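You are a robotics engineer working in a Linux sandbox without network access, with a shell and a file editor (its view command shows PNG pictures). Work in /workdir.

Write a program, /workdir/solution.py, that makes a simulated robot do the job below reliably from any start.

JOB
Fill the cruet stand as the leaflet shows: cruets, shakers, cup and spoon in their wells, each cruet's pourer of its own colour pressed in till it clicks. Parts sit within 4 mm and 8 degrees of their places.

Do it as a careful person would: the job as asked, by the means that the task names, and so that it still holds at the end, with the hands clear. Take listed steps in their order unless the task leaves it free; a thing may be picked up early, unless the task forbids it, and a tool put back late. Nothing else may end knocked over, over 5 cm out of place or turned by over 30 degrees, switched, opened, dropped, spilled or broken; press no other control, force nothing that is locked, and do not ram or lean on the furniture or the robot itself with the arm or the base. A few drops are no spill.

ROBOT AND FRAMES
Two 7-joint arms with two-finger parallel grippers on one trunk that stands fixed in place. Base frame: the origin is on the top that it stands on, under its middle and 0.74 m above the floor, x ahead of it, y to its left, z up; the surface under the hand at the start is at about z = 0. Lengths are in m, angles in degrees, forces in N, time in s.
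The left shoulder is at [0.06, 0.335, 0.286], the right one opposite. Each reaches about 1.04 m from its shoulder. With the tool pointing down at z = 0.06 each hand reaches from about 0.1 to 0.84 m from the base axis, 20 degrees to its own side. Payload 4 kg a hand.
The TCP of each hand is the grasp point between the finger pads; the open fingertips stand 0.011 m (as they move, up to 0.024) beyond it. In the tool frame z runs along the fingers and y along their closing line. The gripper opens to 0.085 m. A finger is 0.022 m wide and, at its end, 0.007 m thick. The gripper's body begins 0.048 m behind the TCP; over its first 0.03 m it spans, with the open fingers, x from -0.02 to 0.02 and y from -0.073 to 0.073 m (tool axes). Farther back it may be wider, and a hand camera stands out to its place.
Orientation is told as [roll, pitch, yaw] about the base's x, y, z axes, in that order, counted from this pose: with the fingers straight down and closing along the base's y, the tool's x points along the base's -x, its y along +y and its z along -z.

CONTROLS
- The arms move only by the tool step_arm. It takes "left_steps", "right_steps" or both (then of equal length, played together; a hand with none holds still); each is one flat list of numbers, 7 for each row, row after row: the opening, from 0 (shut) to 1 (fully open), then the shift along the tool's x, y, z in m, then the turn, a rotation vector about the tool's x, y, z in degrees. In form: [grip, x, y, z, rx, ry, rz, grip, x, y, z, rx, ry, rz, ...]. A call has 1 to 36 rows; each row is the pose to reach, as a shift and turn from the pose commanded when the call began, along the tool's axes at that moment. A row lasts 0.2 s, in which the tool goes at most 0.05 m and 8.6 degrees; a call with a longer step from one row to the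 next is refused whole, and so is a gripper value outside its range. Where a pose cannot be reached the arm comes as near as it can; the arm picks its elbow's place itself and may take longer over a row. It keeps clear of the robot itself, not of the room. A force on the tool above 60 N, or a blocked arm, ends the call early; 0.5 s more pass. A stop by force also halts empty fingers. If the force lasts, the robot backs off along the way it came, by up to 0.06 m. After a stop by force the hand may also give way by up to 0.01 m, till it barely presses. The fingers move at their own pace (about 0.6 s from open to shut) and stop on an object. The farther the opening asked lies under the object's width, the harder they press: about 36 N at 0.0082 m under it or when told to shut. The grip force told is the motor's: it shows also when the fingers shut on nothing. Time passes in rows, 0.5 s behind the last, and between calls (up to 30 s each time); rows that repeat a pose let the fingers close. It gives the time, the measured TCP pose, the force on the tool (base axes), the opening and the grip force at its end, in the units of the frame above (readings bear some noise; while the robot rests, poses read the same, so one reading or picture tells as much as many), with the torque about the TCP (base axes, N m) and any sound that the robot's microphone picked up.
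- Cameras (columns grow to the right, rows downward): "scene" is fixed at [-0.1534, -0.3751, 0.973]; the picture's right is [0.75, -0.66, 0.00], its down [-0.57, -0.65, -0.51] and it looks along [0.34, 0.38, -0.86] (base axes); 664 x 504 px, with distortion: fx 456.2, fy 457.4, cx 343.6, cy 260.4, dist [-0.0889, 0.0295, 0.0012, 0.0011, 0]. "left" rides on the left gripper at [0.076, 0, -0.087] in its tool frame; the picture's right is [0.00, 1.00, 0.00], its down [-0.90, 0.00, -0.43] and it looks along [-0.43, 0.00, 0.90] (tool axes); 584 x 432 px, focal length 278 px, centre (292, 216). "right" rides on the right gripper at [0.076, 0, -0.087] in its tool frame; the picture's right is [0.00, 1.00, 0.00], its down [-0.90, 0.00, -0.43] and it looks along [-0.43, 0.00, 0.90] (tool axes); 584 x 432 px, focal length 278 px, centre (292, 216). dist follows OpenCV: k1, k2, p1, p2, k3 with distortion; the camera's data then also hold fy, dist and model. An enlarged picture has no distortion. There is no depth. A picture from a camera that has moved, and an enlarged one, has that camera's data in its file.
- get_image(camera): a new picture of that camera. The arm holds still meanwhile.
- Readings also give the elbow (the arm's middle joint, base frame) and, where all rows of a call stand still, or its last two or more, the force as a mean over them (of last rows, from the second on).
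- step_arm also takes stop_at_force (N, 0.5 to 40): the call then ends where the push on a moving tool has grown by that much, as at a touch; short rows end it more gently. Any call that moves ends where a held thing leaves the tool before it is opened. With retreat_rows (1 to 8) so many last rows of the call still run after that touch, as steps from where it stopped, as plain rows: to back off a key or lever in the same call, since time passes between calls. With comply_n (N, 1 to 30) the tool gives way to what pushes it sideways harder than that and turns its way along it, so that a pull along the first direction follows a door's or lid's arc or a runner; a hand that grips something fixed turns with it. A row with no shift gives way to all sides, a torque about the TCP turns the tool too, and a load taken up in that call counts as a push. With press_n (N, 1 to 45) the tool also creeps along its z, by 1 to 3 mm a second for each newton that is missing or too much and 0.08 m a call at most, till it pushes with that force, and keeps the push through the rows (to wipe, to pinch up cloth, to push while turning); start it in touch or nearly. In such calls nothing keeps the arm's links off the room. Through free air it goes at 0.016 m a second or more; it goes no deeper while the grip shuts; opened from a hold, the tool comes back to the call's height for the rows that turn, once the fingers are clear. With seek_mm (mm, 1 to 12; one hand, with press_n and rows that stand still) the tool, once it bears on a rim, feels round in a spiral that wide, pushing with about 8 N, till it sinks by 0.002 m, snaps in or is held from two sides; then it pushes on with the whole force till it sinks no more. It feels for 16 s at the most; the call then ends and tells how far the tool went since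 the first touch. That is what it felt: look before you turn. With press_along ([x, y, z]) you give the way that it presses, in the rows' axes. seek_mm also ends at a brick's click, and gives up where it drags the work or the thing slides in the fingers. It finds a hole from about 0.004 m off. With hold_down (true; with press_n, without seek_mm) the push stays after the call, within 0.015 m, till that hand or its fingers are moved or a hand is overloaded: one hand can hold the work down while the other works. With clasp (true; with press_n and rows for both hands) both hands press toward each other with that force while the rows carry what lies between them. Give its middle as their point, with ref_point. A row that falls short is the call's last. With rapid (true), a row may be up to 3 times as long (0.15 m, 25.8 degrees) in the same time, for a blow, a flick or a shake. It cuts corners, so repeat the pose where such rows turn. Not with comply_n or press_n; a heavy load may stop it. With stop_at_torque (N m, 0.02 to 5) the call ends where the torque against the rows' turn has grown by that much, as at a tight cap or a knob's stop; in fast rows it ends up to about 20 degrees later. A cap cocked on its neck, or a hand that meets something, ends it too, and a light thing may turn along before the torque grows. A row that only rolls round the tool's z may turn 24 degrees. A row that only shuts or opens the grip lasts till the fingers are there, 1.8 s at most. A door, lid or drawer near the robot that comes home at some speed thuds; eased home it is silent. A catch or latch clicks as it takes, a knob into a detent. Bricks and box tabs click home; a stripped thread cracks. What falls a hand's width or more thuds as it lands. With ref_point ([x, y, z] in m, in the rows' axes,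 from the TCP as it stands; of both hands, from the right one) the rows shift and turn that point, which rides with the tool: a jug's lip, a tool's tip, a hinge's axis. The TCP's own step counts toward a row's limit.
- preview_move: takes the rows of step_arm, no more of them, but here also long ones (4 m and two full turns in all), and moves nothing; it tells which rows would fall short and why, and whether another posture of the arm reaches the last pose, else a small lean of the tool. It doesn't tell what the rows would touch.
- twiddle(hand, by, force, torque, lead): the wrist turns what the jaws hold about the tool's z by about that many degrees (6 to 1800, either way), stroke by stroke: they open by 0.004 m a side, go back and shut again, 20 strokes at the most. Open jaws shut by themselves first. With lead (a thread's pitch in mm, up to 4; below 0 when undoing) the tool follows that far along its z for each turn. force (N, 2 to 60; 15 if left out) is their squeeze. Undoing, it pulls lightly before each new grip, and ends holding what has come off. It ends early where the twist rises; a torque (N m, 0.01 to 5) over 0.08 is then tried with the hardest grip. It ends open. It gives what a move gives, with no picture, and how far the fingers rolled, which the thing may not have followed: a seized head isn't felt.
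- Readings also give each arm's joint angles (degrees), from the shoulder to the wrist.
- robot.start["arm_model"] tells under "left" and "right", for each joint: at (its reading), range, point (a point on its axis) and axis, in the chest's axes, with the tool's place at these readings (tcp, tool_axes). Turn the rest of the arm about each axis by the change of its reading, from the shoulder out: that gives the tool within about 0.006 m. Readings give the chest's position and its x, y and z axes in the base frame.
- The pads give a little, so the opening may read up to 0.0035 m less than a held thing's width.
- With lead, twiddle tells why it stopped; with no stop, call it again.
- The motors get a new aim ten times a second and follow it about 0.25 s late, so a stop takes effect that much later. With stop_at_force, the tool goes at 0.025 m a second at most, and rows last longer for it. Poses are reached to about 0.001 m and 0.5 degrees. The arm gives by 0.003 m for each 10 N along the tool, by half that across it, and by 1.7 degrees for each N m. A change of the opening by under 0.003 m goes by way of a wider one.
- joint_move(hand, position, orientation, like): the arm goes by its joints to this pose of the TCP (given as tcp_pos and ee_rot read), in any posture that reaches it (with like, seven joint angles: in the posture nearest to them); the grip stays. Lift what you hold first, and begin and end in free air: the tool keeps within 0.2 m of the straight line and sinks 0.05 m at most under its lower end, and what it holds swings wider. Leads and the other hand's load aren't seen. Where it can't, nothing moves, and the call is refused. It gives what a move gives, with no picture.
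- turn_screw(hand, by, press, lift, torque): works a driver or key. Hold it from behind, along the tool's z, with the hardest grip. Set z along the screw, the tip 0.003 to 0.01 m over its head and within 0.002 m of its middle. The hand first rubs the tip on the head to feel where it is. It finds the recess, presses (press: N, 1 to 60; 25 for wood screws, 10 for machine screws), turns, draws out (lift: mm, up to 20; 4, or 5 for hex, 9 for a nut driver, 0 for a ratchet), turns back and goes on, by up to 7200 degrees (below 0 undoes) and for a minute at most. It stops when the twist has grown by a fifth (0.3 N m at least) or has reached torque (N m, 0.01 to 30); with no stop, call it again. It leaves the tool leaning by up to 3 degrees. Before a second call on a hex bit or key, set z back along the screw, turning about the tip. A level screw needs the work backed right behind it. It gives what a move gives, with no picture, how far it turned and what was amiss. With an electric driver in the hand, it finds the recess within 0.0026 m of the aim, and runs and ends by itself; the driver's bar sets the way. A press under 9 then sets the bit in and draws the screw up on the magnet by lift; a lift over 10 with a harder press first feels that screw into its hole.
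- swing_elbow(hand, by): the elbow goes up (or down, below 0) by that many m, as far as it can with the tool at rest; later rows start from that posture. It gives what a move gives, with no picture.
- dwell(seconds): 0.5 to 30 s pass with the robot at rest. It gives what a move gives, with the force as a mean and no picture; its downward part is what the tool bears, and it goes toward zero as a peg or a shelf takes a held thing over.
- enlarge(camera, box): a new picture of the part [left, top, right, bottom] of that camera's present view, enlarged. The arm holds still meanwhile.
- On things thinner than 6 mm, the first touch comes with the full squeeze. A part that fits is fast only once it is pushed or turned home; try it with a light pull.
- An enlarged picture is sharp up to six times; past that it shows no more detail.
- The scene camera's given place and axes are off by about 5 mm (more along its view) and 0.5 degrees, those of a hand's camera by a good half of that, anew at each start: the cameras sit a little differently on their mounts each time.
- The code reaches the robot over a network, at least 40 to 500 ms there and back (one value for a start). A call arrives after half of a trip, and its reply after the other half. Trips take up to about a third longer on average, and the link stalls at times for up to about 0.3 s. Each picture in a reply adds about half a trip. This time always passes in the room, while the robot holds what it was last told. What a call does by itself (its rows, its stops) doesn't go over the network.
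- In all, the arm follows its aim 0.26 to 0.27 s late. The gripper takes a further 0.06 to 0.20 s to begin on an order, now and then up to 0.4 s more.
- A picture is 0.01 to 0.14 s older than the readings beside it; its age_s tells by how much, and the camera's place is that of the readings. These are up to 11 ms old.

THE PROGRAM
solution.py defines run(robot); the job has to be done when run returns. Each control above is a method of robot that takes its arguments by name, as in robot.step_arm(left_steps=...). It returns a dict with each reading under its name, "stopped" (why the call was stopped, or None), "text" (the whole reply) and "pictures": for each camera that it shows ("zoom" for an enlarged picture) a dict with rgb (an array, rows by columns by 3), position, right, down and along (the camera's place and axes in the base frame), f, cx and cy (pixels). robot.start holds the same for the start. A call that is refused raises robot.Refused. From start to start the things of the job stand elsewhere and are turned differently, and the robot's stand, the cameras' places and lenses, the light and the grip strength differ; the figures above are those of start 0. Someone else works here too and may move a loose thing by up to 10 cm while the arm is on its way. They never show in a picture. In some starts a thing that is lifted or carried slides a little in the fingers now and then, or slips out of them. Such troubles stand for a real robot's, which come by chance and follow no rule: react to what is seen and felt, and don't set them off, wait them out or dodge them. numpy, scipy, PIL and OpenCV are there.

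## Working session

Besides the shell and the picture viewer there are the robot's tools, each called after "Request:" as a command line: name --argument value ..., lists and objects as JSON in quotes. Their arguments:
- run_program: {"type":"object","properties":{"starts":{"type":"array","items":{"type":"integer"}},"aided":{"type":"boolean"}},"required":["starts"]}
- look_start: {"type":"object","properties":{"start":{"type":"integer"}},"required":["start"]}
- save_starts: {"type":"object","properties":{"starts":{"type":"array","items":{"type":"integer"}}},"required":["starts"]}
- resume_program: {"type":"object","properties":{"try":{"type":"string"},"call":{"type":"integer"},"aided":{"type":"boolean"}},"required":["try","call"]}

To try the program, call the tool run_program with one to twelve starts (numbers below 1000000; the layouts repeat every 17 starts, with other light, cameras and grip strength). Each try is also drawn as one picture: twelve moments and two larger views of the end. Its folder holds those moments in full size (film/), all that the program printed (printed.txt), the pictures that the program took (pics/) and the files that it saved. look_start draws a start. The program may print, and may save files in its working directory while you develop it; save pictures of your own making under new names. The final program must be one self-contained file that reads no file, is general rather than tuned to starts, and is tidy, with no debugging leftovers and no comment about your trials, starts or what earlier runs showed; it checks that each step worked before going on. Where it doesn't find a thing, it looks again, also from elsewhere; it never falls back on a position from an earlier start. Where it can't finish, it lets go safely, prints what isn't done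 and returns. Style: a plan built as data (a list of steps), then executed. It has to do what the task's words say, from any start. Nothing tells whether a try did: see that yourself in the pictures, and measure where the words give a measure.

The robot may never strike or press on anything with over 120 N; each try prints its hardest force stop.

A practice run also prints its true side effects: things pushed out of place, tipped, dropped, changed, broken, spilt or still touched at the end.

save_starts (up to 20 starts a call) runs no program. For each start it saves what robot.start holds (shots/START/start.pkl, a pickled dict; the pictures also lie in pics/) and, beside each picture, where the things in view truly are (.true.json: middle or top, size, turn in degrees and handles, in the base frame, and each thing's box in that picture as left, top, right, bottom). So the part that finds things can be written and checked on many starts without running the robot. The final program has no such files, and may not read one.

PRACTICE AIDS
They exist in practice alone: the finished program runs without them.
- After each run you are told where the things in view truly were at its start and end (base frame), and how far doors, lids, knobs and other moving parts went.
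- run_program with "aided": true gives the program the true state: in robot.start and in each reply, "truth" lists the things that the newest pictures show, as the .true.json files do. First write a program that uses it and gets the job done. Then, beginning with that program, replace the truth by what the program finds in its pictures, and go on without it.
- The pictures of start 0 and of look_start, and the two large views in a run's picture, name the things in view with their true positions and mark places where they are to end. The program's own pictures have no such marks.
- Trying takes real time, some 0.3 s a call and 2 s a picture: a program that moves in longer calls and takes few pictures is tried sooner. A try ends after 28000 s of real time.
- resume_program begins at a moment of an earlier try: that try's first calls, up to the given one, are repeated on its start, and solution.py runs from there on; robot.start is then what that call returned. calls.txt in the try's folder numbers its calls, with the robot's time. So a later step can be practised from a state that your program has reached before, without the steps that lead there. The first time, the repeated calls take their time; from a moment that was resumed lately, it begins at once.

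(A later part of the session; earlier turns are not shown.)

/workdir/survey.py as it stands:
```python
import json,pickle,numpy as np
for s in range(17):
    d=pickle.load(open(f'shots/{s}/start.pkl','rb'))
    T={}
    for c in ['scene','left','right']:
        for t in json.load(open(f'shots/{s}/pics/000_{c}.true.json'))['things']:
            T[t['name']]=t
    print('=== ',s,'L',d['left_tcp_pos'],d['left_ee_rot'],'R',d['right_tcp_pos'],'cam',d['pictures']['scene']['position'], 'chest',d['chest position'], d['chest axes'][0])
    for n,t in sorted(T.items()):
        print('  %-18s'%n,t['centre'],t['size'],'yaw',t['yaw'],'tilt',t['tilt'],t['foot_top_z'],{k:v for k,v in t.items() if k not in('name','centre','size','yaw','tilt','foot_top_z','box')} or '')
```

```bash
cd /workdir; python3 survey.py | tail -n +151
```

```text
  cruet stand        [0.235, 0.022, 0.019] [0.27, 0.15, 0.038] yaw -91.0 tilt 0 [0.0, 0.038] 
  drying board       [0.306, -0.287, 0.018] [0.25, 0.25, 0.036] yaw -90.0 tilt 0 [0.0, 0.036] 
  green pourer       [0.22, -0.453, 0.029] [0.027, 0.027, 0.058] yaw -127.0 tilt 0 [0.0, 0.058] 
  leaflet            [0.567, 0.019, 0.133] [0.42, 0.193, 0.265] yaw -90.0 tilt 0 [0.0, 0.265] 
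  lemon cruet        [0.293, 0.203, 0.071] [0.044, 0.044, 0.118] yaw 114.0 tilt 0 [0.012, 0.13] 
  oil cruet          [0.316, 0.474, 0.059] [0.044, 0.044, 0.118] yaw 79.0 tilt 0 [0.0, 0.118] 
  orange pourer      [0.385, -0.485, 0.013] [0.027, 0.027, 0.058] yaw -1.0 tilt 93 [-0.004, 0.029] 
  pepper shaker      [0.48, 0.325, 0.017] [0.035, 0.035, 0.069] yaw -87.0 tilt 90 [-0.006, 0.041] 
  purple pourer      [0.275, -0.356, 0.025] [0.027, 0.027, 0.058] yaw 91.0 tilt 93 [0.008, 0.041] 
  salt shaker        [0.156, 0.225, 0.035] [0.035, 0.035, 0.069] yaw 167.0 tilt 0 [0.0, 0.069] 
  steel mixing cup   [0.285, -0.209, 0.04] [0.058, 0.057, 0.056] yaw 15.0 tilt 0 [0.012, 0.068] 
  steel tablespoon   [0.419, -0.207, 0.015] [0.045, 0.018, 0.133] yaw -166.0 tilt 80 [-0.007, 0.037] 
  syrup cruet        [0.42, 0.122, 0.059] [0.044, 0.044, 0.118] yaw 10.0 tilt 0 [0.0, 0.118] 
  yellow pourer      [0.15, -0.374, 0.029] [0.027, 0.027, 0.058] yaw -99.0 tilt 0 [0.0, 0.058] 
===  10 L [0.4399, 0.1341, 0.3442] [0.0, 0.0, 0.0] R [0.4501, -0.3046, 0.3142] cam [-0.067  -0.1691  1.087 ] chest [0.0, 0.0, 0.2857] [1.0, 0.0, 0.0]
  balsamic cruet     [0.471, 0.149, 0.059] [0.044, 0.044, 0.118] yaw -10.0 tilt 0 [0.0, 0.118] 
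  bamboo board       [0.356, 0.353, 0.006] [0.25, 0.25, 0.012] yaw -90.0 tilt 0 [0.0, 0.012] 
  cruet stand        [0.21, 0.084, 0.019] [0.27, 0.15, 0.038] yaw -172.0 tilt 0 [0.0, 0.038] 
  drying board       [0.356, -0.237, 0.018] [0.25, 0.25, 0.036] yaw -90.0 tilt 0 [0.0, 0.036] 
  green pourer       [0.398, -0.25, 0.041] [0.027, 0.027, 0.058] yaw 59.0 tilt 0 [0.012, 0.07] 
  leaflet            [0.621, 0.099, 0.133] [0.42, 0.193, 0.265] yaw -93.0 tilt 0 [0.0, 0.265] 
  lemon cruet        [0.399, 0.197, 0.059] [0.044, 0.044, 0.118] yaw 169.0 tilt 0 [0.0, 0.118] 
  oil cruet          [0.393, 0.437, 0.071] [0.044, 0.044, 0.118] yaw 83.0 tilt 0 [0.012, 0.13] 
  orange pourer      [0.324, -0.316, 0.041] [0.027, 0.027, 0.058] yaw 84.0 tilt 0 [0.012, 0.07] 
  pepper shaker      [0.469, 0.453, 0.047] [0.035, 0.035, 0.069] yaw -4.0 tilt 0 [0.012, 0.081] 
  purple pourer      [0.456, -0.173, 0.041] [0.027, 0.027, 0.058] yaw 25.0 tilt 0 [0.012, 0.07] 
  salt shaker        [0.43, 0.518, 0.035] [0.035, 0.035, 0.069] yaw 62.0 tilt 0 [0.0, 0.069] 
  steel mixing cup   [0.207, -0.321, 0.033] [0.058, 0.057, 0.056] yaw 165.0 tilt 19 [-0.005, 0.072] 
  steel tablespoon   [0.414, -0.15, 0.014] [0.045, 0.018, 0.133] yaw 175.0 tilt 78 [-0.009, 0.037] 
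  syrup cruet        [0.432, 0.308, 0.071] [0.044, 0.044, 0.118] yaw 115.0 tilt 0 [0.012, 0.13] 
  yellow pourer      [0.225, -0.401, 0.029] [0.027, 0.027, 0.058] yaw 5.0 tilt 0 [0.0, 0.058] 
===  11 L [0.4594, 0.0232, 0.3752] [-0.1, 0.0, 0.1] R [0.4541, -0.4326, 0.3673] cam [ 0.0206 -0.1722  1.1482] chest [-0.0002, -0.0001, 0.2858] [1.0, 0.0004, 0.0]
  balsamic cruet     [0.332, 0.195, 0.071] [0.044, 0.044, 0.118] yaw 101.0 tilt 0 [0.012, 0.13] 
  cruet stand        [0.287, -0.059, 0.019] [0.27, 0.15, 0.038] yaw -90.0 tilt 0 [0.0, 0.038] 
  drying board       [0.356, -0.337, 0.018] [0.25, 0.25, 0.036] yaw -90.0 tilt 0 [0.0, 0.036] 
  green pourer       [0.29, -0.483, 0.029] [0.027, 0.027, 0.058] yaw 146.0 tilt 0 [0.0, 0.058] 
  leaflet            [0.613, -0.022, 0.133] [0.42, 0.193, 0.265] yaw -90.0 tilt 0 [0.0, 0.265] 
  lemon cruet        [0.354, 0.471, 0.022] [0.044, 0.044, 0.118] yaw 172.0 tilt 90 [-0.005, 0.049] 
  oil cruet          [0.452, -0.035, 0.059] [0.044, 0.044, 0.118] yaw 156.0 tilt 0 [0.0, 0.118] 
  orange pourer      [0.221, -0.251, 0.029] [0.027, 0.027, 0.058] yaw 73.0 tilt 0 [0.0, 0.058] 
  pepper shaker      [0.46, 0.062, 0.035] [0.035, 0.035, 0.069] yaw -167.0 tilt 0 [0.0, 0.069] 
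  purple pourer      [0.47, -0.15, 0.029] [0.027, 0.027, 0.058] yaw -55.0 tilt 0 [0.0, 0.058] 
  salt shaker        [0.176, 0.357, 0.017] [0.035, 0.035, 0.069] yaw 80.0 tilt 90 [-0.006, 0.041] 
  steel mixing cup   [0.345, -0.272, 0.04] [0.058, 0.057, 0.056] yaw 58.0 tilt 0 [0.012, 0.068] 
  steel tablespoon   [0.127, -0.237, 0.004] [0.045, 0.018, 0.133] yaw 92.0 tilt 82 [-0.015, 0.023] 
  syrup cruet        [0.414, 0.239, 0.071] [0.044, 0.044, 0.118] yaw 98.0 tilt 0 [0.012, 0.13] 
===  12 L [0.4581, 0.0397, 0.3601] [-0.1, -0.1, 0.1] R [0.4512, -0.303, 0.3725] cam [-9.150e-02 -5.000e-04  8.064e-01] chest [-0.0, -0.0, 0.2858] [1.0, 0.0004, 0.0]
  balsamic cruet     [0.183, 0.25, 0.059] [0.044, 0.044, 0.118] yaw 123.0 tilt 0 [0.0, 0.118] 
  bamboo board       [0.361, 0.237, 0.006] [0.25, 0.25, 0.012] yaw -90.0 tilt 0 [0.0, 0.012] 
  cruet stand        [0.316, -0.042, 0.019] [0.27, 0.15, 0.038] yaw -90.0 tilt 0 [0.0, 0.038] 
  drying board       [0.348, -0.374, 0.018] [0.25, 0.25, 0.036] yaw -100.0 tilt 0 [0.0, 0.036] 
  green pourer       [0.324, -0.451, 0.041] [0.027, 0.027, 0.058] yaw -155.0 tilt 0 [0.012, 0.07] 
  leaflet            [0.61, -0.031, 0.133] [0.42, 0.193, 0.265] yaw -89.0 tilt 0 [0.0, 0.265] 
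  lemon cruet        [0.448, 0.228, 0.071] [0.044, 0.044, 0.118] yaw 100.0 tilt 0 [0.012, 0.13] 
  oil cruet          [0.57, 0.293, 0.022] [0.044, 0.044, 0.118] yaw 85.0 tilt 90 [-0.008, 0.052] 
  orange pourer      [0.445, -0.253, 0.029] [0.027, 0.027, 0.058] yaw -97.0 tilt 0 [0.0, 0.058] 
  pepper shaker      [0.24, 0.326, 0.047] [0.035, 0.035, 0.069] yaw -132.0 tilt 0 [0.012, 0.081] 
  purple pourer      [0.467, -0.035, 0.029] [0.027, 0.027, 0.058] yaw -131.0 tilt 0 [0.0, 0.058] 
  salt shaker        [0.238, 0.428, 0.035] [0.035, 0.035, 0.069] yaw 45.0 tilt 0 [0.0, 0.069] 
  steel mixing cup   [0.441, -0.344, 0.04] [0.058, 0.057, 0.056] yaw 83.0 tilt 0 [0.012, 0.068] 
  steel tablespoon   [0.4, -0.098, 0.039] [0.045, 0.018, 0.133] yaw 61.0 tilt 107 [0.011, 0.067] 
  syrup cruet        [0.27, 0.213, 0.071] [0.044, 0.044, 0.118] yaw 104.0 tilt 0 [0.012, 0.13] 
  yellow pourer      [0.211, -0.132, 0.029] [0.027, 0.027, 0.058] yaw 110.0 tilt 0 [0.0, 0.058] 
===  13 L [0.5378, -0.077, 0.3173] [0.0, 0.0, 0.0] R [0.3532, -0.5009, 0.2538] cam [-0.3152  1.5661  0.4636] chest [0.0002, 0.0002, 0.2859] [1.0, 0.0, 0.0]
  balsamic cruet     [0.197, 0.353, 0.059] [0.044, 0.044, 0.118] yaw -113.0 tilt 0 [0.0, 0.118] 
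  cruet stand        [0.287, -0.031, 0.019] [0.27, 0.15, 0.038] yaw -94.0 tilt 0 [0.0, 0.038] 
  drying board       [0.356, -0.337, 0.018] [0.25, 0.25, 0.036] yaw -90.0 tilt 0 [0.0, 0.036] 
  green pourer       [0.306, -0.514, 0.029] [0.027, 0.027, 0.058] yaw 58.0 tilt 0 [0.0, 0.058] 
  leaflet            [0.609, -0.029, 0.133] [0.42, 0.193, 0.265] yaw -87.0 tilt 0 [0.0, 0.265] 
  lemon cruet        [0.562, 0.264, 0.022] [0.044, 0.044, 0.118] yaw -90.0 tilt 90 [-0.009, 0.052] 
  oil cruet          [0.194, 0.273, 0.059] [0.044, 0.044, 0.118] yaw 86.0 tilt 0 [0.0, 0.118] 
  orange pourer      [0.489, -0.308, 0.029] [0.027, 0.027, 0.058] yaw -75.0 tilt 0 [0.0, 0.058] 
  pepper shaker      [0.357, 0.156, 0.047] [0.035, 0.035, 0.069] yaw 105.0 tilt 0 [0.012, 0.081] 
  purple pourer      [0.426, -0.044, 0.029] [0.027, 0.027, 0.058] yaw -107.0 tilt 0 [0.0, 0.058] 
  salt shaker        [0.434, 0.397, 0.035] [0.035, 0.035, 0.069] yaw -171.0 tilt 0 [0.0, 0.069] 
  steel mixing cup   [0.178, -0.228, 0.028] [0.058, 0.057, 0.056] yaw -36.0 tilt 0 [0.0, 0.056] 
  steel tablespoon   [0.227, -0.448, 0.007] [0.045, 0.018, 0.133] yaw -144.0 tilt 85 [-0.008, 0.021] 
  syrup cruet        [0.352, 0.422, 0.059] [0.044, 0.044, 0.118] yaw 96.0 tilt 0 [0.0, 0.118] 
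  yellow pourer      [0.396, -0.292, 0.041] [0.027, 0.027, 0.058] yaw -114.0 tilt 0 [0.012, 0.07] 
===  14 L [0.5142, 0.359, 0.3032] [0.0, 0.0, 0.0] R [0.4542, -0.0727, 0.2929] cam [0.0335 1.0895 0.5539] chest [-0.0, 0.0, 0.2858] [1.0, 0.0, 0.0]
  balsamic cruet     [0.275, 0.589, 0.059] [0.044, 0.044, 0.118] yaw -76.0 tilt 0 [0.0, 0.118] 
  bamboo board       [0.356, 0.403, 0.006] [0.25, 0.25, 0.012] yaw -90.0 tilt 0 [0.0, 0.012] 
  cruet stand        [0.235, 0.111, 0.019] [0.27, 0.15, 0.038] yaw -87.0 tilt 0 [0.0, 0.038] 
  drying board       [0.356, -0.187, 0.018] [0.25, 0.25, 0.036] yaw -90.0 tilt 0 [0.0, 0.036] 
  green pourer       [0.204, -0.084, 0.029] [0.027, 0.027, 0.058] yaw 133.0 tilt 0 [0.0, 0.058] 
  leaflet            [0.626, 0.119, 0.133] [0.42, 0.193, 0.265] yaw -89.0 tilt 0 [0.0, 0.265] 
  lemon cruet        [0.52, 0.604, 0.022] [0.044, 0.044, 0.118] yaw -2.0 tilt 90 [-0.009, 0.053] 
  oil cruet          [0.351, 0.381, 0.071] [0.044, 0.044, 0.118] yaw 152.0 tilt 0 [0.012, 0.13] 
  orange pourer      [0.466, -0.108, 0.041] [0.027, 0.027, 0.058] yaw -124.0 tilt 0 [0.012, 0.07] 
  pepper shaker      [0.344, 0.466, 0.047] [0.035, 0.035, 0.069] yaw -45.0 tilt 0 [0.012, 0.081] 
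  purple pourer      [0.424, -0.33, 0.029] [0.027, 0.027, 0.058] yaw -171.0 tilt 0 [0.0, 0.058] 
  salt shaker        [0.168, 0.379, 0.017] [0.035, 0.035, 0.069] yaw -89.0 tilt 90 [-0.003, 0.037] 
  steel mixing cup   [0.199, -0.317, 0.028] [0.058, 0.057, 0.056] yaw -129.0 tilt 0 [0.0, 0.056] 
  steel tablespoon   [0.464, -0.236, 0.008] [0.045, 0.018, 0.133] yaw -55.0 tilt 88 [-0.003, 0.019] 
  syrup cruet        [0.453, 0.248, 0.059] [0.044, 0.044, 0.118] yaw 0.0 tilt 0 [0.0, 0.118] 
  yellow pourer      [0.398, -0.206, 0.041] [0.027, 0.027, 0.058] yaw -141.0 tilt 0 [0.012, 0.07] 
===  15 L [0.4229, 0.1808, 0.3333] [-0.1, -0.1, 0.1] R [0.3615, -0.1041, 0.3494] cam [ 0.0051 -0.0249  1.1189] chest [-0.0001, 0.0, 0.2856] [1.0, 0.0004, 0.0]
  balsamic cruet     [0.376, 0.557, 0.071] [0.044, 0.044, 0.118] yaw 29.0 tilt 0 [0.012, 0.13] 
  bamboo board       [0.356, 0.453, 0.006] [0.25, 0.25, 0.012] yaw -90.0 tilt 0 [0.0, 0.012] 
  cruet stand        [0.245, 0.163, 0.019] [0.27, 0.15, 0.038] yaw 74.0 tilt 0 [0.0, 0.038] 
  drying board       [0.35, -0.156, 0.018] [0.25, 0.25, 0.036] yaw -86.0 tilt 0 [0.0, 0.036] 
  green pourer       [0.395, -0.276, 0.041] [0.027, 0.027, 0.058] yaw -96.0 tilt 0 [0.012, 0.07] 
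  leaflet            [0.608, 0.132, 0.133] [0.42, 0.193, 0.265] yaw -88.0 tilt 0 [0.0, 0.265] 
  lemon cruet        [0.185, 0.36, 0.059] [0.044, 0.044, 0.118] yaw 124.0 tilt 0 [0.0, 0.118] 
  oil cruet          [0.446, 0.524, 0.071] [0.044, 0.044, 0.118] yaw 14.0 tilt 0 [0.012, 0.13] 
  orange pourer      [0.214, -0.149, 0.029] [0.027, 0.027, 0.058] yaw 45.0 tilt 0 [0.0, 0.058] 
  pepper shaker      [0.4, 0.273, 0.035] [0.035, 0.035, 0.069] yaw 129.0 tilt 0 [0.0, 0.069] 
  purple pourer      [0.474, -0.269, 0.041] [0.027, 0.027, 0.058] yaw -180.0 tilt 0 [0.012, 0.07] 
  salt shaker        [0.211, 0.513, 0.035] [0.035, 0.035, 0.069] yaw -54.0 tilt 0 [0.0, 0.069] 
  steel mixing cup   [0.467, -0.166, 0.04] [0.058, 0.057, 0.056] yaw 125.0 tilt 0 [0.012, 0.068] 
  steel tablespoon   [0.371, -0.095, 0.016] [0.045, 0.018, 0.133] yaw 121.0 tilt 82 [-0.003, 0.035] 
  syrup cruet        [0.47, 0.442, 0.071] [0.044, 0.044, 0.118] yaw 51.0 tilt 0 [0.012, 0.13] 
  yellow pourer      [0.451, -0.013, 0.029] [0.027, 0.027, 0.058] yaw -51.0 tilt 0 [0.0, 0.058] 
===  16 L [0.4595, 0.0179, 0.3748] [0.0, 0.0, 0.0] R [0.4739, -0.3875, 0.3299] cam [-0.5071  0.9281  1.5281] chest [-0.0, -0.0, 0.2858] [1.0, 0.0004, 0.0]
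  balsamic cruet     [0.198, 0.312, 0.059] [0.044, 0.044, 0.118] yaw -15.0 tilt 0 [0.0, 0.118] 
  bamboo board       [0.367, 0.254, 0.006] [0.25, 0.25, 0.012] yaw -89.0 tilt 0 [0.0, 0.012] 
  cruet stand        [0.31, -0.008, 0.019] [0.27, 0.15, 0.038] yaw -20.0 tilt 0 [0.0, 0.038] 
  drying board       [0.347, -0.335, 0.018] [0.25, 0.25, 0.036] yaw -95.0 tilt 0 [0.0, 0.036] 
  green pourer       [0.158, -0.342, 0.013] [0.027, 0.027, 0.058] yaw -128.0 tilt 93 [-0.004, 0.029] 
  leaflet            [0.615, -0.07, 0.133] [0.42, 0.193, 0.265] yaw -92.0 tilt 0 [0.0, 0.265] 
  lemon cruet        [0.465, 0.455, 0.022] [0.044, 0.044, 0.118] yaw 1.0 tilt 90 [-0.009, 0.052] 
  oil cruet          [0.329, 0.3, 0.071] [0.044, 0.044, 0.118] yaw 72.0 tilt 0 [0.012, 0.13] 
  orange pourer      [0.338, -0.169, 0.029] [0.027, 0.027, 0.058] yaw 73.0 tilt 0 [0.0, 0.058] 
  pepper shaker      [0.32, 0.431, 0.017] [0.035, 0.035, 0.069] yaw -1.0 tilt 90 [-0.003, 0.037] 
  purple pourer      [0.169, -0.253, 0.013] [0.027, 0.027, 0.058] yaw -99.0 tilt 93 [-0.007, 0.032] 
  salt shaker        [0.248, 0.431, 0.035] [0.035, 0.035, 0.069] yaw 107.0 tilt 0 [0.0, 0.069] 
  steel mixing cup   [0.255, -0.485, 0.028] [0.058, 0.057, 0.056] yaw -7.0 tilt 0 [0.0, 0.056] 
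  steel tablespoon   [0.407, -0.492, 0.004] [0.045, 0.018, 0.133] yaw -112.0 tilt 82 [-0.015, 0.023] 
  syrup cruet        [0.267, 0.201, 0.071] [0.044, 0.044, 0.118] yaw 91.0 tilt 0 [0.012, 0.13] 
  yellow pourer      [0.323, -0.251, 0.041] [0.027, 0.027, 0.058] yaw 78.0 tilt 0 [0.012, 0.07] 
```

```bash
cd /workdir; mkdir -p tmp; python3 -c "
import pickle,numpy as np,cv2
for g in range(3):
    ims=[]
    for s in range(g*6,g*6+6):
        if s>16: ims.append(np.zeros_like(ims[0])); continue
        d=pickle.load(open(f'shots/{s}/start.pkl','rb'))
        im=d['pictures']['scene']['rgb'][:,:,::-1].copy()
        im=cv2.resize(im,(664,504))
        cv2.putText(im,str(s),(10,30),0,1,(0,0,255),2)
        ims.append(im)
    cv2.imwrite(f'tmp/scenes{g}.png',np.vstack([np.hstack(ims[:3]),np.hstack(ims[3:])]))
"
```

```text
(no output)
```

View /workdir/tmp/scenes0.png

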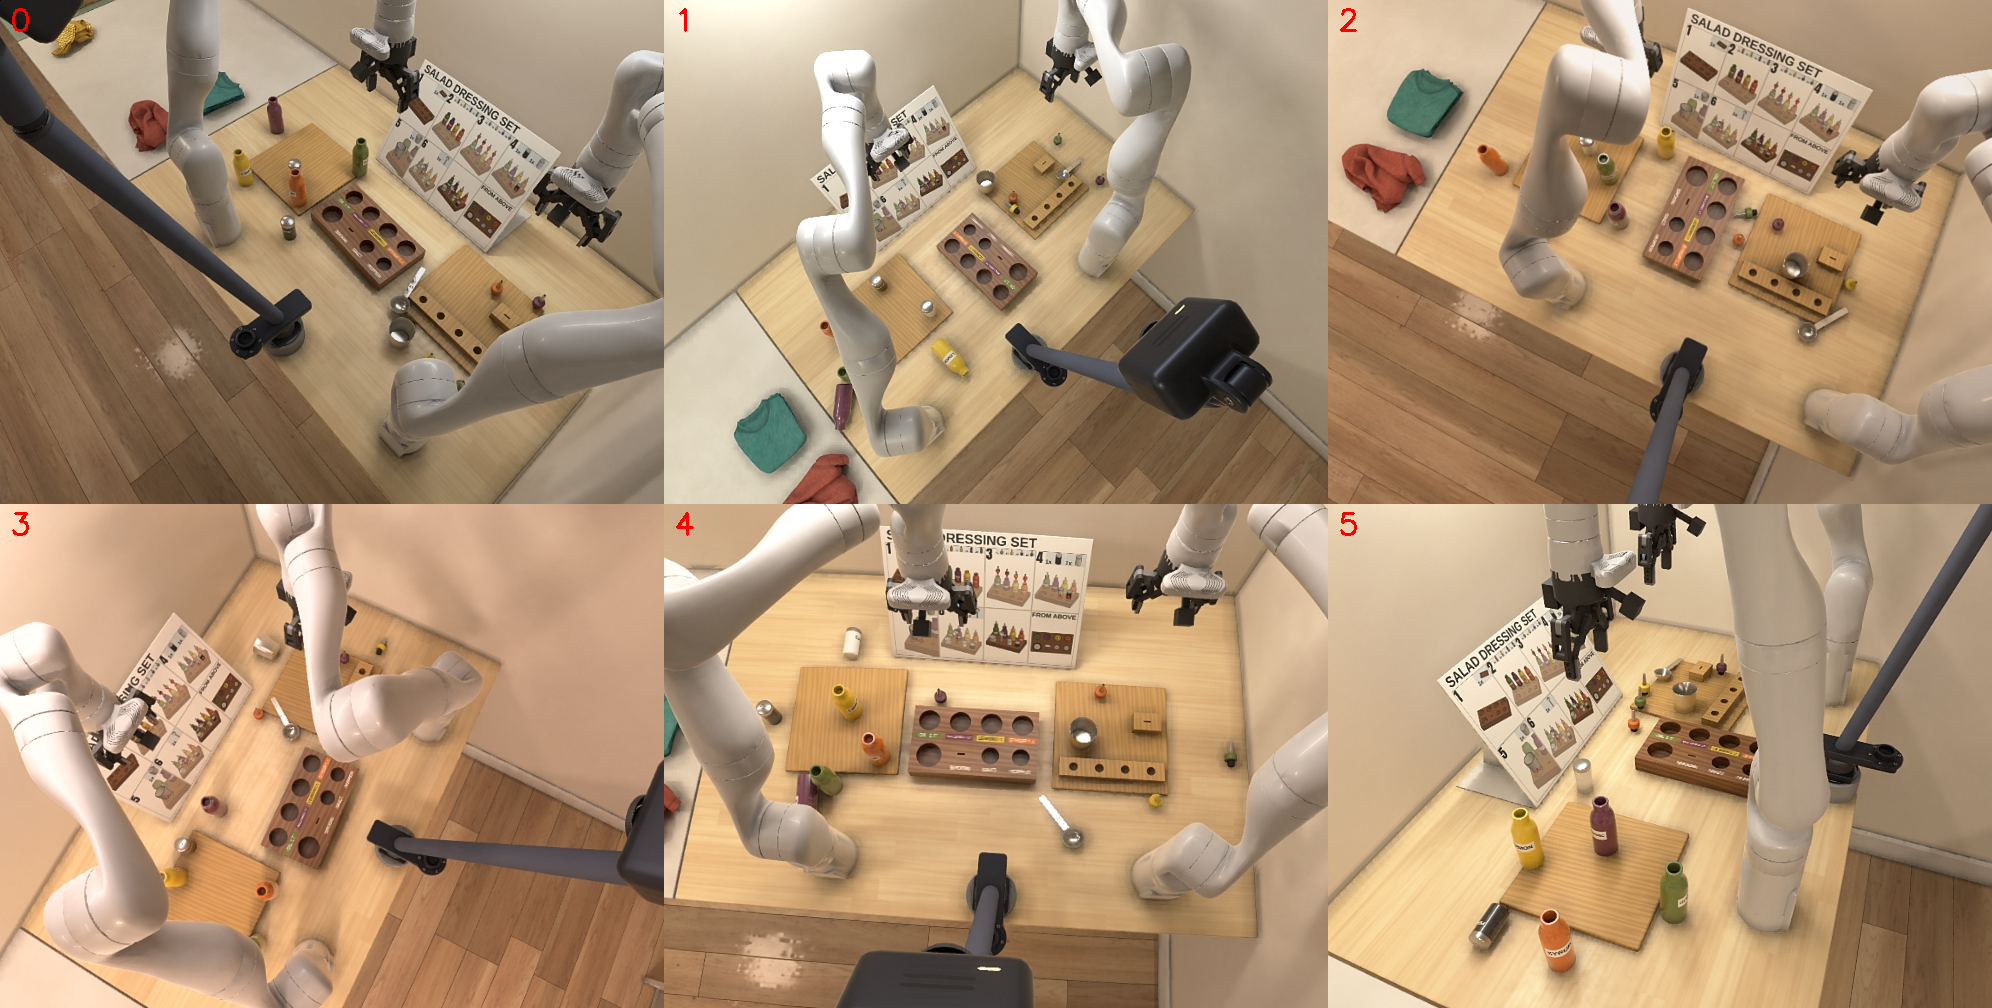

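View /workdir/tmp/scenes1.png

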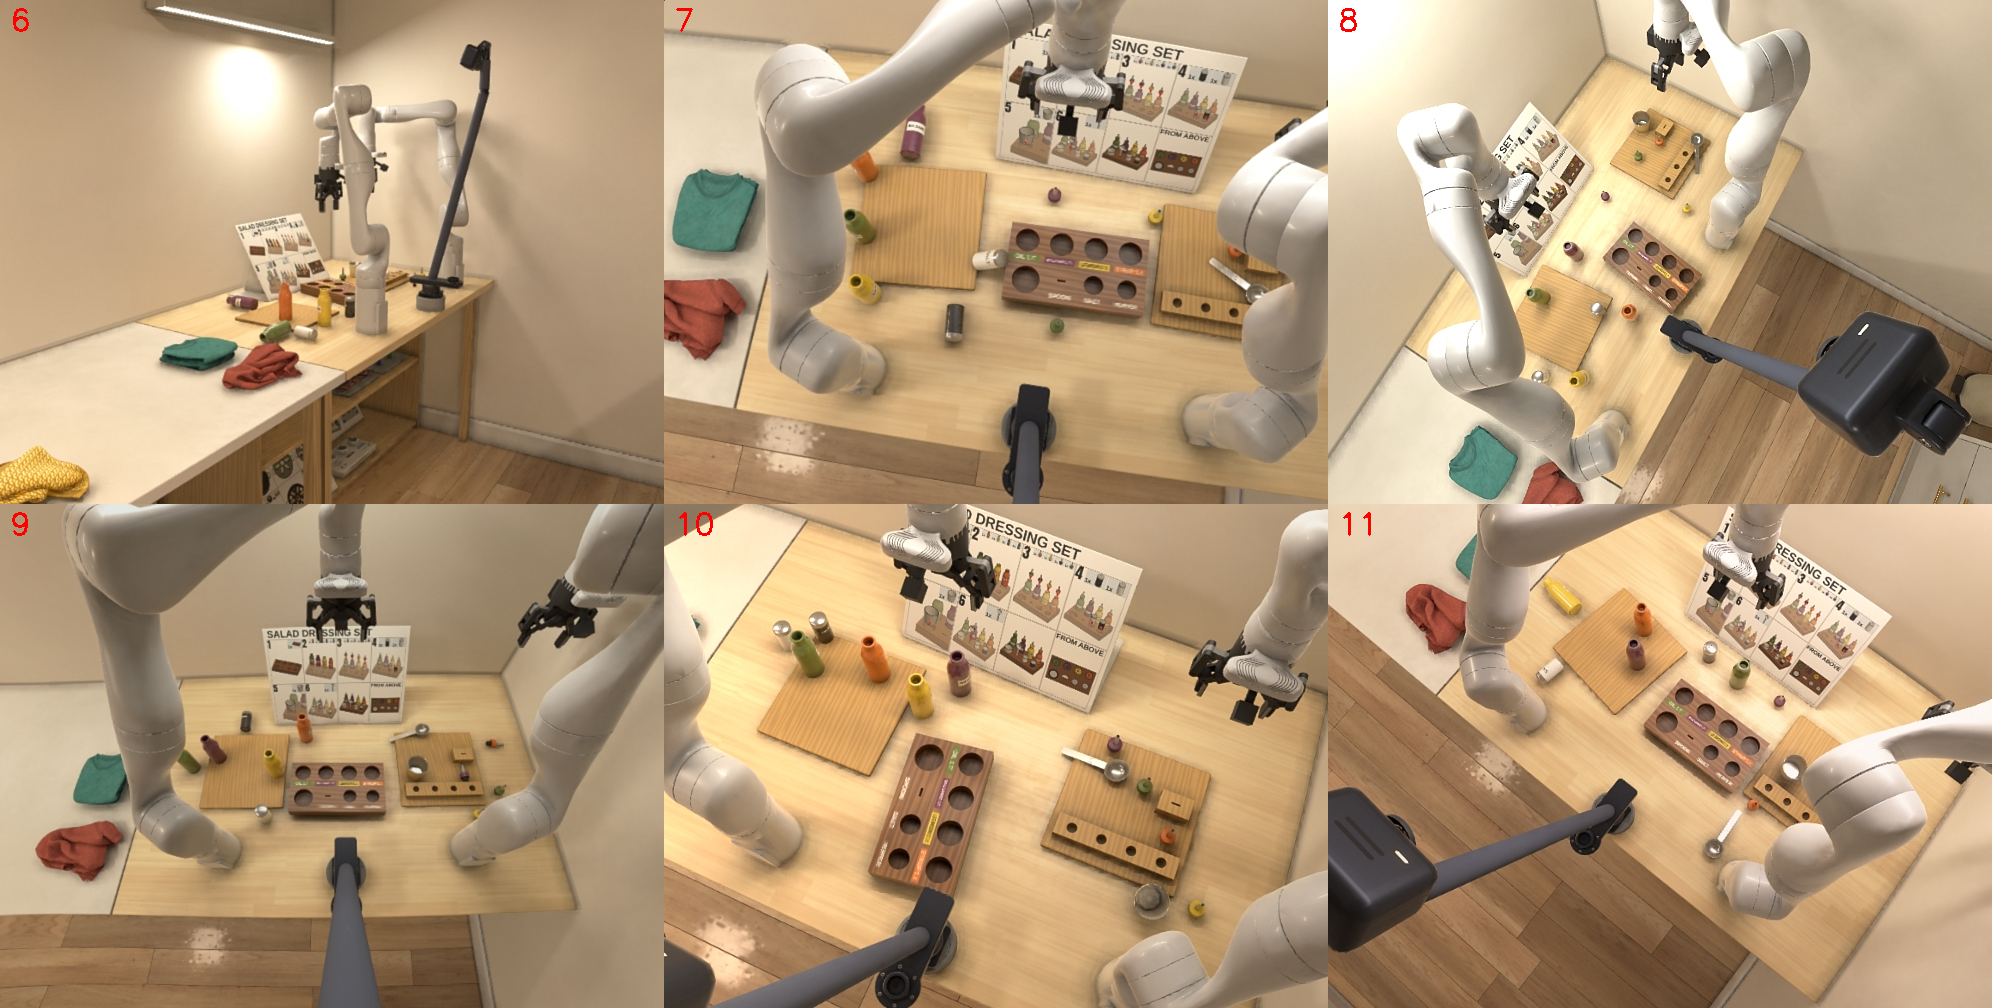

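View /workdir/tmp/scenes2.png

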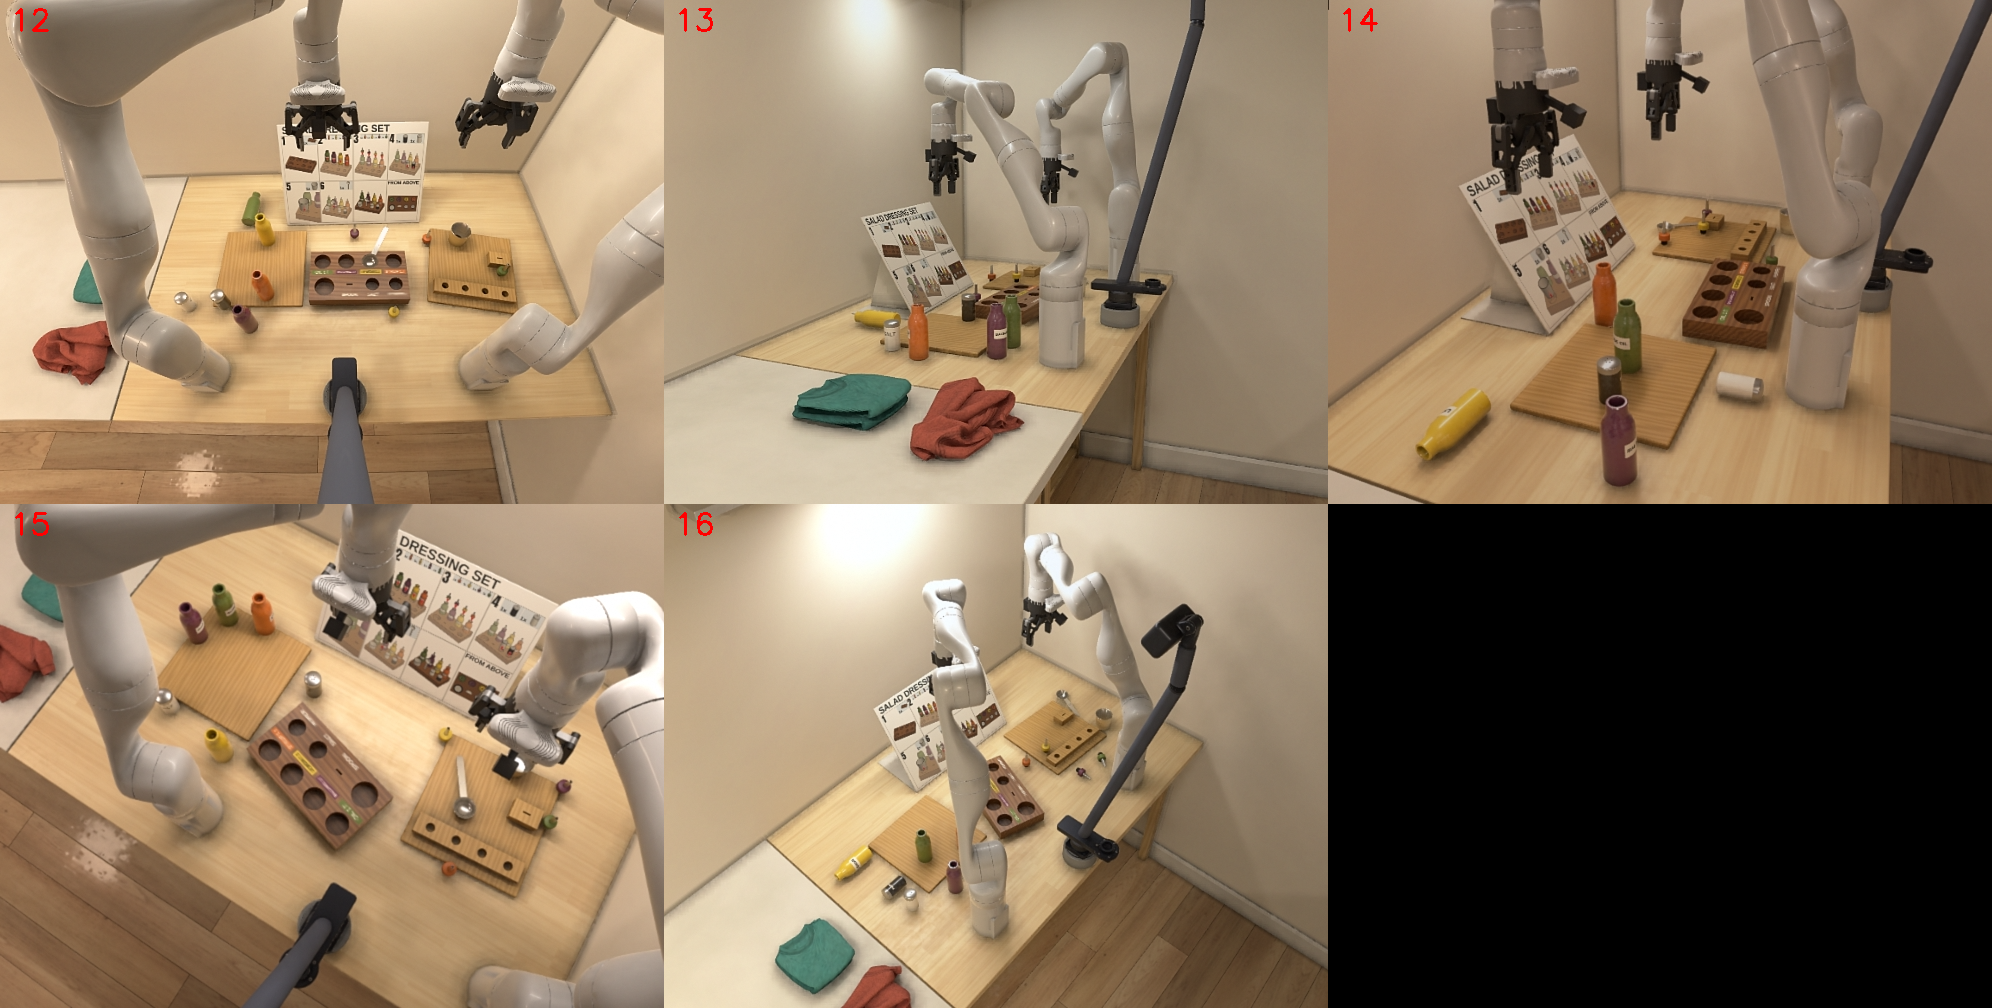

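```bash
cd /workdir; cat > solution.py <<'E'
import numpy as np, time, pickle
def run(robot):
    t=time.time()
    r=robot.enlarge(camera='scene',box=[380,530-504+0,590,180]); print(r['text'])
    r=robot.enlarge(camera='scene',box=[215,20,435,170]); print(r['text'], list(r['pictures']), r['pictures']['zoom']['rgb'].shape)
    r=robot.enlarge(camera='scene',box=[235,185,385,295]); print(r['text'], r['pictures']['zoom']['rgb'].shape)
    r=robot.step_arm(left_steps=[1,0,0.04,0,0,0,0, 1,0,0.08,0,0,0,0,1,0,0.12,0,0,0,0,1,0,0.16,0,0,0,0,1,0,0.2,0,0,0,0,1,0,0.24,0,0,0,0,1,0,0.28,0,0,0,0]); print(r['text'], list(r['pictures']), list(r))
    r=robot.enlarge(camera='scene',box=[215,20,435,170]); print(r['text'], list(r['pictures']), r['pictures']['zoom']['rgb'].shape)
    r=robot.get_image(camera='left'); print(r['text'])
    r=robot.preview_move(left_steps=[1,0,0.4,0,0,0,0, 1,-0.6,0.4,0,0,0,0]); print(r)
    print(dir(robot))
    print(time.time()-t)
E
```

```text
(no output)
```

Request:
run_program --starts '[4]' --aided true

```text
start 4: the program ran to its end; ended at 4 s after 7 calls; force stops 0; side effects: none; picture: runs/003_start4/film.png
truly, at the start (base frame, m): cruet stand middle [0.316, 0.058, 0.019], turned -90.0 degrees; oil cruet middle [0.208, 0.358, 0.059], turned 100.0 degrees; balsamic cruet middle [0.163, 0.403, 0.022], turned -84.0 degrees; lemon cruet middle [0.377, 0.336, 0.071], turned -17.0 degrees; syrup cruet middle [0.277, 0.26, 0.071], turned -115.0 degrees; steel mixing cup middle [0.345, -0.169, 0.04], turned 111.0 degrees; steel tablespoon middle [0.162, -0.132, 0.004], turned 129.0 degrees; salt shaker middle [0.546, 0.363, 0.017], turned -89.0 degrees; pepper shaker middle [0.356, 0.516, 0.035], turned 158.0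 degrees; green pourer middle [0.332, -0.501, 0.013], turned -91.0 degrees; purple pourer middle [0.421, 0.143, 0.029], turned -76.0 degrees; yellow pourer middle [0.215, -0.331, 0.029], turned 5.0 degrees; orange pourer middle [0.45, -0.21, 0.041], turned -105.0 degrees; leaflet middle [0.615, 0.054, 0.133], turned -91.0 degrees; drying board middle [0.356, -0.237, 0.018], turned -90.0 degrees; bamboo board middle [0.362, 0.347, 0.006], turned -88.0 degrees
truly, at the end (base frame, m): cruet stand middle [0.316, 0.058, 0.019], turned -90.0 degrees; oil cruet middle [0.208, 0.358, 0.059], turned 100.0 degrees; balsamic cruet middle [0.163, 0.403, 0.022], turned -84.0 degrees; lemon cruet middle [0.377, 0.336, 0.071], turned -17.0 degrees; syrup cruet middle [0.277, 0.26, 0.071], turned -115.0 degrees; steel mixing cup middle [0.345, -0.169, 0.04], turned 111.0 degrees; steel tablespoon middle [0.162, -0.132, 0.004], turned 129.0 degrees; salt shaker middle [0.546, 0.363, 0.017], turned -89.0 degrees; pepper shaker middle [0.356, 0.516, 0.035], turned 158.0 degrees; green pourer middle [0.332, -0.501, 0.013], turned -91.0 degrees; purple pourer middle [0.421, 0.143, 0.029], turned -76.0 degrees; yellow pourer middle [0.215, -0.331, 0.029], turned 5.0 degrees; orange pourer middle [0.45, -0.21, 0.041], turned -105.0 degrees; bamboo board middle [0.362, 0.347, 0.006], turned -88.0 degrees; drying board middle [0.356, -0.237, 0.018], turned -90.0 degrees; leaflet middle [0.615, 0.054, 0.133], turned -91.0 degrees
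 cruet', 'centre': [0.163, 0.403, 0.022], 'size': [0.044, 0.044, 0.118], 'yaw': -84.0, 'tilt': 90, 'foot_top_z': [-0.001, 0.045]}, {'name': 'lemon cruet', 'centre': [0.377, 0.336, 0.071], 'size': [0.044, 0.044, 0.118], 'yaw': -17.0, 'tilt': 0, 'foot_top_z': [0.012, 0.13]}, {'name': 'syrup cruet', 'centre': [0.277, 0.26, 0.071], 'size': [0.044, 0.044, 0.118], 'yaw': -115.0, 'tilt': 0, 'foot_top_z': [0.012, 0.13]}, {'name': 'steel mixing cup', 'centre': [0.345, -0.169, 0.04], 'size': [0.058, 0.057, 0.056], 'yaw': 111.0, 'tilt': 0, 'foot_top_z': [0.012, 0.068]}, {'name': 'steel tablespoon', 'centre': [0.162, -0.132, 0.004], 'size': [0.045, 0.018, 0.133], 'yaw': 129.0, 'tilt': 82, 'foot_top_z': [-0.015, 0.023]}, {'name': 'salt shaker', 'centre': [0.546, 0.363, 0.017], 'size': [0.035, 0.035, 0.069], 'yaw': -89.0, 'tilt': 90, 'foot_top_z': [-0.003, 0.037]}, {'name': 'pepper shaker', 'centre': [0.356, 0.516, 0.035], 'size': [0.035, 0.035, 0.069], 'yaw': 158.0, 'tilt': 0, 'foot_top_z': [0.0, 0.069]}, {'name': 'green pourer', 'centre': [0.332, -0.501, 0.013], 'size': [0.027, 0.027, 0.058], 'yaw': -91.0, 'tilt': 93, 'foot_top_z': [-0.007, 0.032]}, {'name': 'purple pourer', 'centre': [0.421, 0.143, 0.029], 'size': [0.027, 0.027, 0.058], 'yaw': -76.0, 'tilt': 0, 'foot_top_z': [0.0, 0.058]}, {'name': 'yellow pourer', 'centre': [0.215, -0.331, 0.029], 'size': [0.027, 0.027, 0.058], 'yaw': 5.0, 'tilt': 0, 'foot_top_z': [0.0, 0.058]}, {'name': 'orange pourer', 'centre': [0.45, -0.21, 0.041], 'size': [0.027, 0.027, 0.058], 'yaw': -105.0, 'tilt': 0, 'foot_top_z': [0.012, 0.07]}, {'name': 'bamboo board', 'centre': [0.362, 0.347, 0.006], 'size': [0.25, 0.25, 0.012], 'yaw': -88.0, 'tilt': 0, 'foot_top_z': [0.0, 0.012]}, {'name': 'drying board', 'centre': [0.356, -0.237, 0.018], 'size': [0.25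, 0.25, 0.036], 'yaw': -90.0, 'tilt': 0, 'foot_top_z': [0.0, 0.036]}, {'name': 'leaflet', 'centre': [0.615, 0.054, 0.133], 'size': [0.42, 0.193, 0.265], 'yaw': -91.0, 'tilt': 0, 'foot_top_z': [0.0, 0.265]}], 'pictures': {}}
['Refused', '__class__', '__delattr__', '__dict__', '__dir__', '__doc__', '__eq__', '__firstlineno__', '__format__', '__ge__', '__getattr__', '__getattribute__', '__getstate__', '__gt__', '__hash__', '__init__', '__init_subclass__', '__le__', '__lt__', '__module__', '__ne__', '__new__', '__reduce__', '__reduce_ex__', '__repr__', '__setattr__', '__sizeof__', '__static_attributes__', '__str__', '__subclasshook__', '__weakref__', '_answer', '_n', 'start']
4.831417798995972
```

```bash
cd /workdir; ls -R runs/003_start4 | head -50; cat runs/003_start4/calls.txt; cut -c1-400 runs/003_start4/printed.txt | head -90
```

```text
runs/003_start4:
calls.txt
film
film.png
pics
printed.txt
solution.py

runs/003_start4/film:
00_0s.png
01_0s.png
02_0s.png
03_0s.png
04_0s.png
05_0s.png
06_4s.png
07_4s.png
08_4s.png
09_4s.png
10_4s.png
11_4s.png

runs/003_start4/pics:
000_left.json
000_left.png
000_right.json
000_right.png
000_scene.json
000_scene.png
001_zoom.json
001_zoom.png
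002_zoom.json
002_zoom.png
003_zoom.json
003_zoom.png
005_zoom.json
005_zoom.png
006_left.json
006_left.png
1 0.1 s enlarge
2 0.4 s enlarge
3 0.7 s enlarge
4 3.1 s step_arm
5 3.2 s enlarge
6 3.5 s get_image
7 3.8 s preview_move
3.05 times; it has an f, cx and cy of its own
2.96 times; it has an f, cx and cy of its own ['zoom'] (504, 664, 3)
4.41 times; it has an f, cx and cy of its own (504, 664, 3)
clock: 3.1
left_tcp_pos: [0.4448, 0.4021, 0.3159]
left_ee_rot: [-0.2, -0.1, 0.0]
left_ft_force: [0.1, -0.1, -0.7]
left_torque: [-0.01, -0.01, 0.0]
left_width: 0.0852
left_grasp_force: 0.2
left_joint angles: [-49.6, 18.5, -52.5, 90.3, 14.7, 78.5, 175.6]
left_elbow: [0.1398, 0.436, 0.6856]
right_tcp_pos: [0.4726, -0.2686, 0.3405]
right_ee_rot: [0.0, 0.0, 0.0]
right_ft_force: [0.4, -1.1, 0.0]
right_torque: [-0.02, -0.03, 0.03]
right_width: 0.0853
right_grasp_force: 0.0
right_joint angles: [-35.3, 29.4, -72.0, 81.9, 27.8, 88.4, 145.0]
right_elbow: [0.2162, -0.4526, 0.6569]
left joints allow a turn about the tool's z of: [50.0, -360.0]
chest position: [-0.0001, 0.0, 0.286]
chest axes: [[1.0, 0.0, 0.0], [0.0, 1.0, 0.0], [0.0, 0.0, 1.0]] [] ['stopped', 'text', 'clock', 'left_tcp_pos', 'left_ee_rot', 'left_ft_force', 'left_torque', 'left_width', 'left_grasp_force', 'left_joint angles', 'left_elbow', 'right_tcp_pos', 'right_ee_rot', 'right_ft_force', 'right_torque', 'right_width', 'right_grasp_force', 'right_joint angles', 'right_elbow', "left joints allow a turn about 
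2.96 times; it has an f, cx and cy of its own ['zoom'] (504, 664, 3)
taken
{'stopped': None, 'text': 'left hand would fall short: row 1, 2 (row 1: joint 6, 7 at its end (1 is at the shoulder); short by 0.129 m and 0.0 degrees; no clear posture reaches the last pose from here)', 'left hand would fall short': 'row 1, 2 (row 1: joint 6, 7 at its end (1 is at the shoulder); short by 0.129 m and 0.0 degrees; no clear posture reaches the last pose from here)', 'truth': [{'name
['Refused', '__class__', '__delattr__', '__dict__', '__dir__', '__doc__', '__eq__', '__firstlineno__', '__format__', '__ge__', '__getattr__', '__getattribute__', '__getstate__', '__gt__', '__hash__', '__init__', '__init_subclass__', '__le__', '__lt__', '__module__', '__ne__', '__new__', '__reduce__', '__reduce_ex__', '__repr__', '__setattr__', '__sizeof__', '__static_attributes__', '__str__', '__s
4.831417798995972
```

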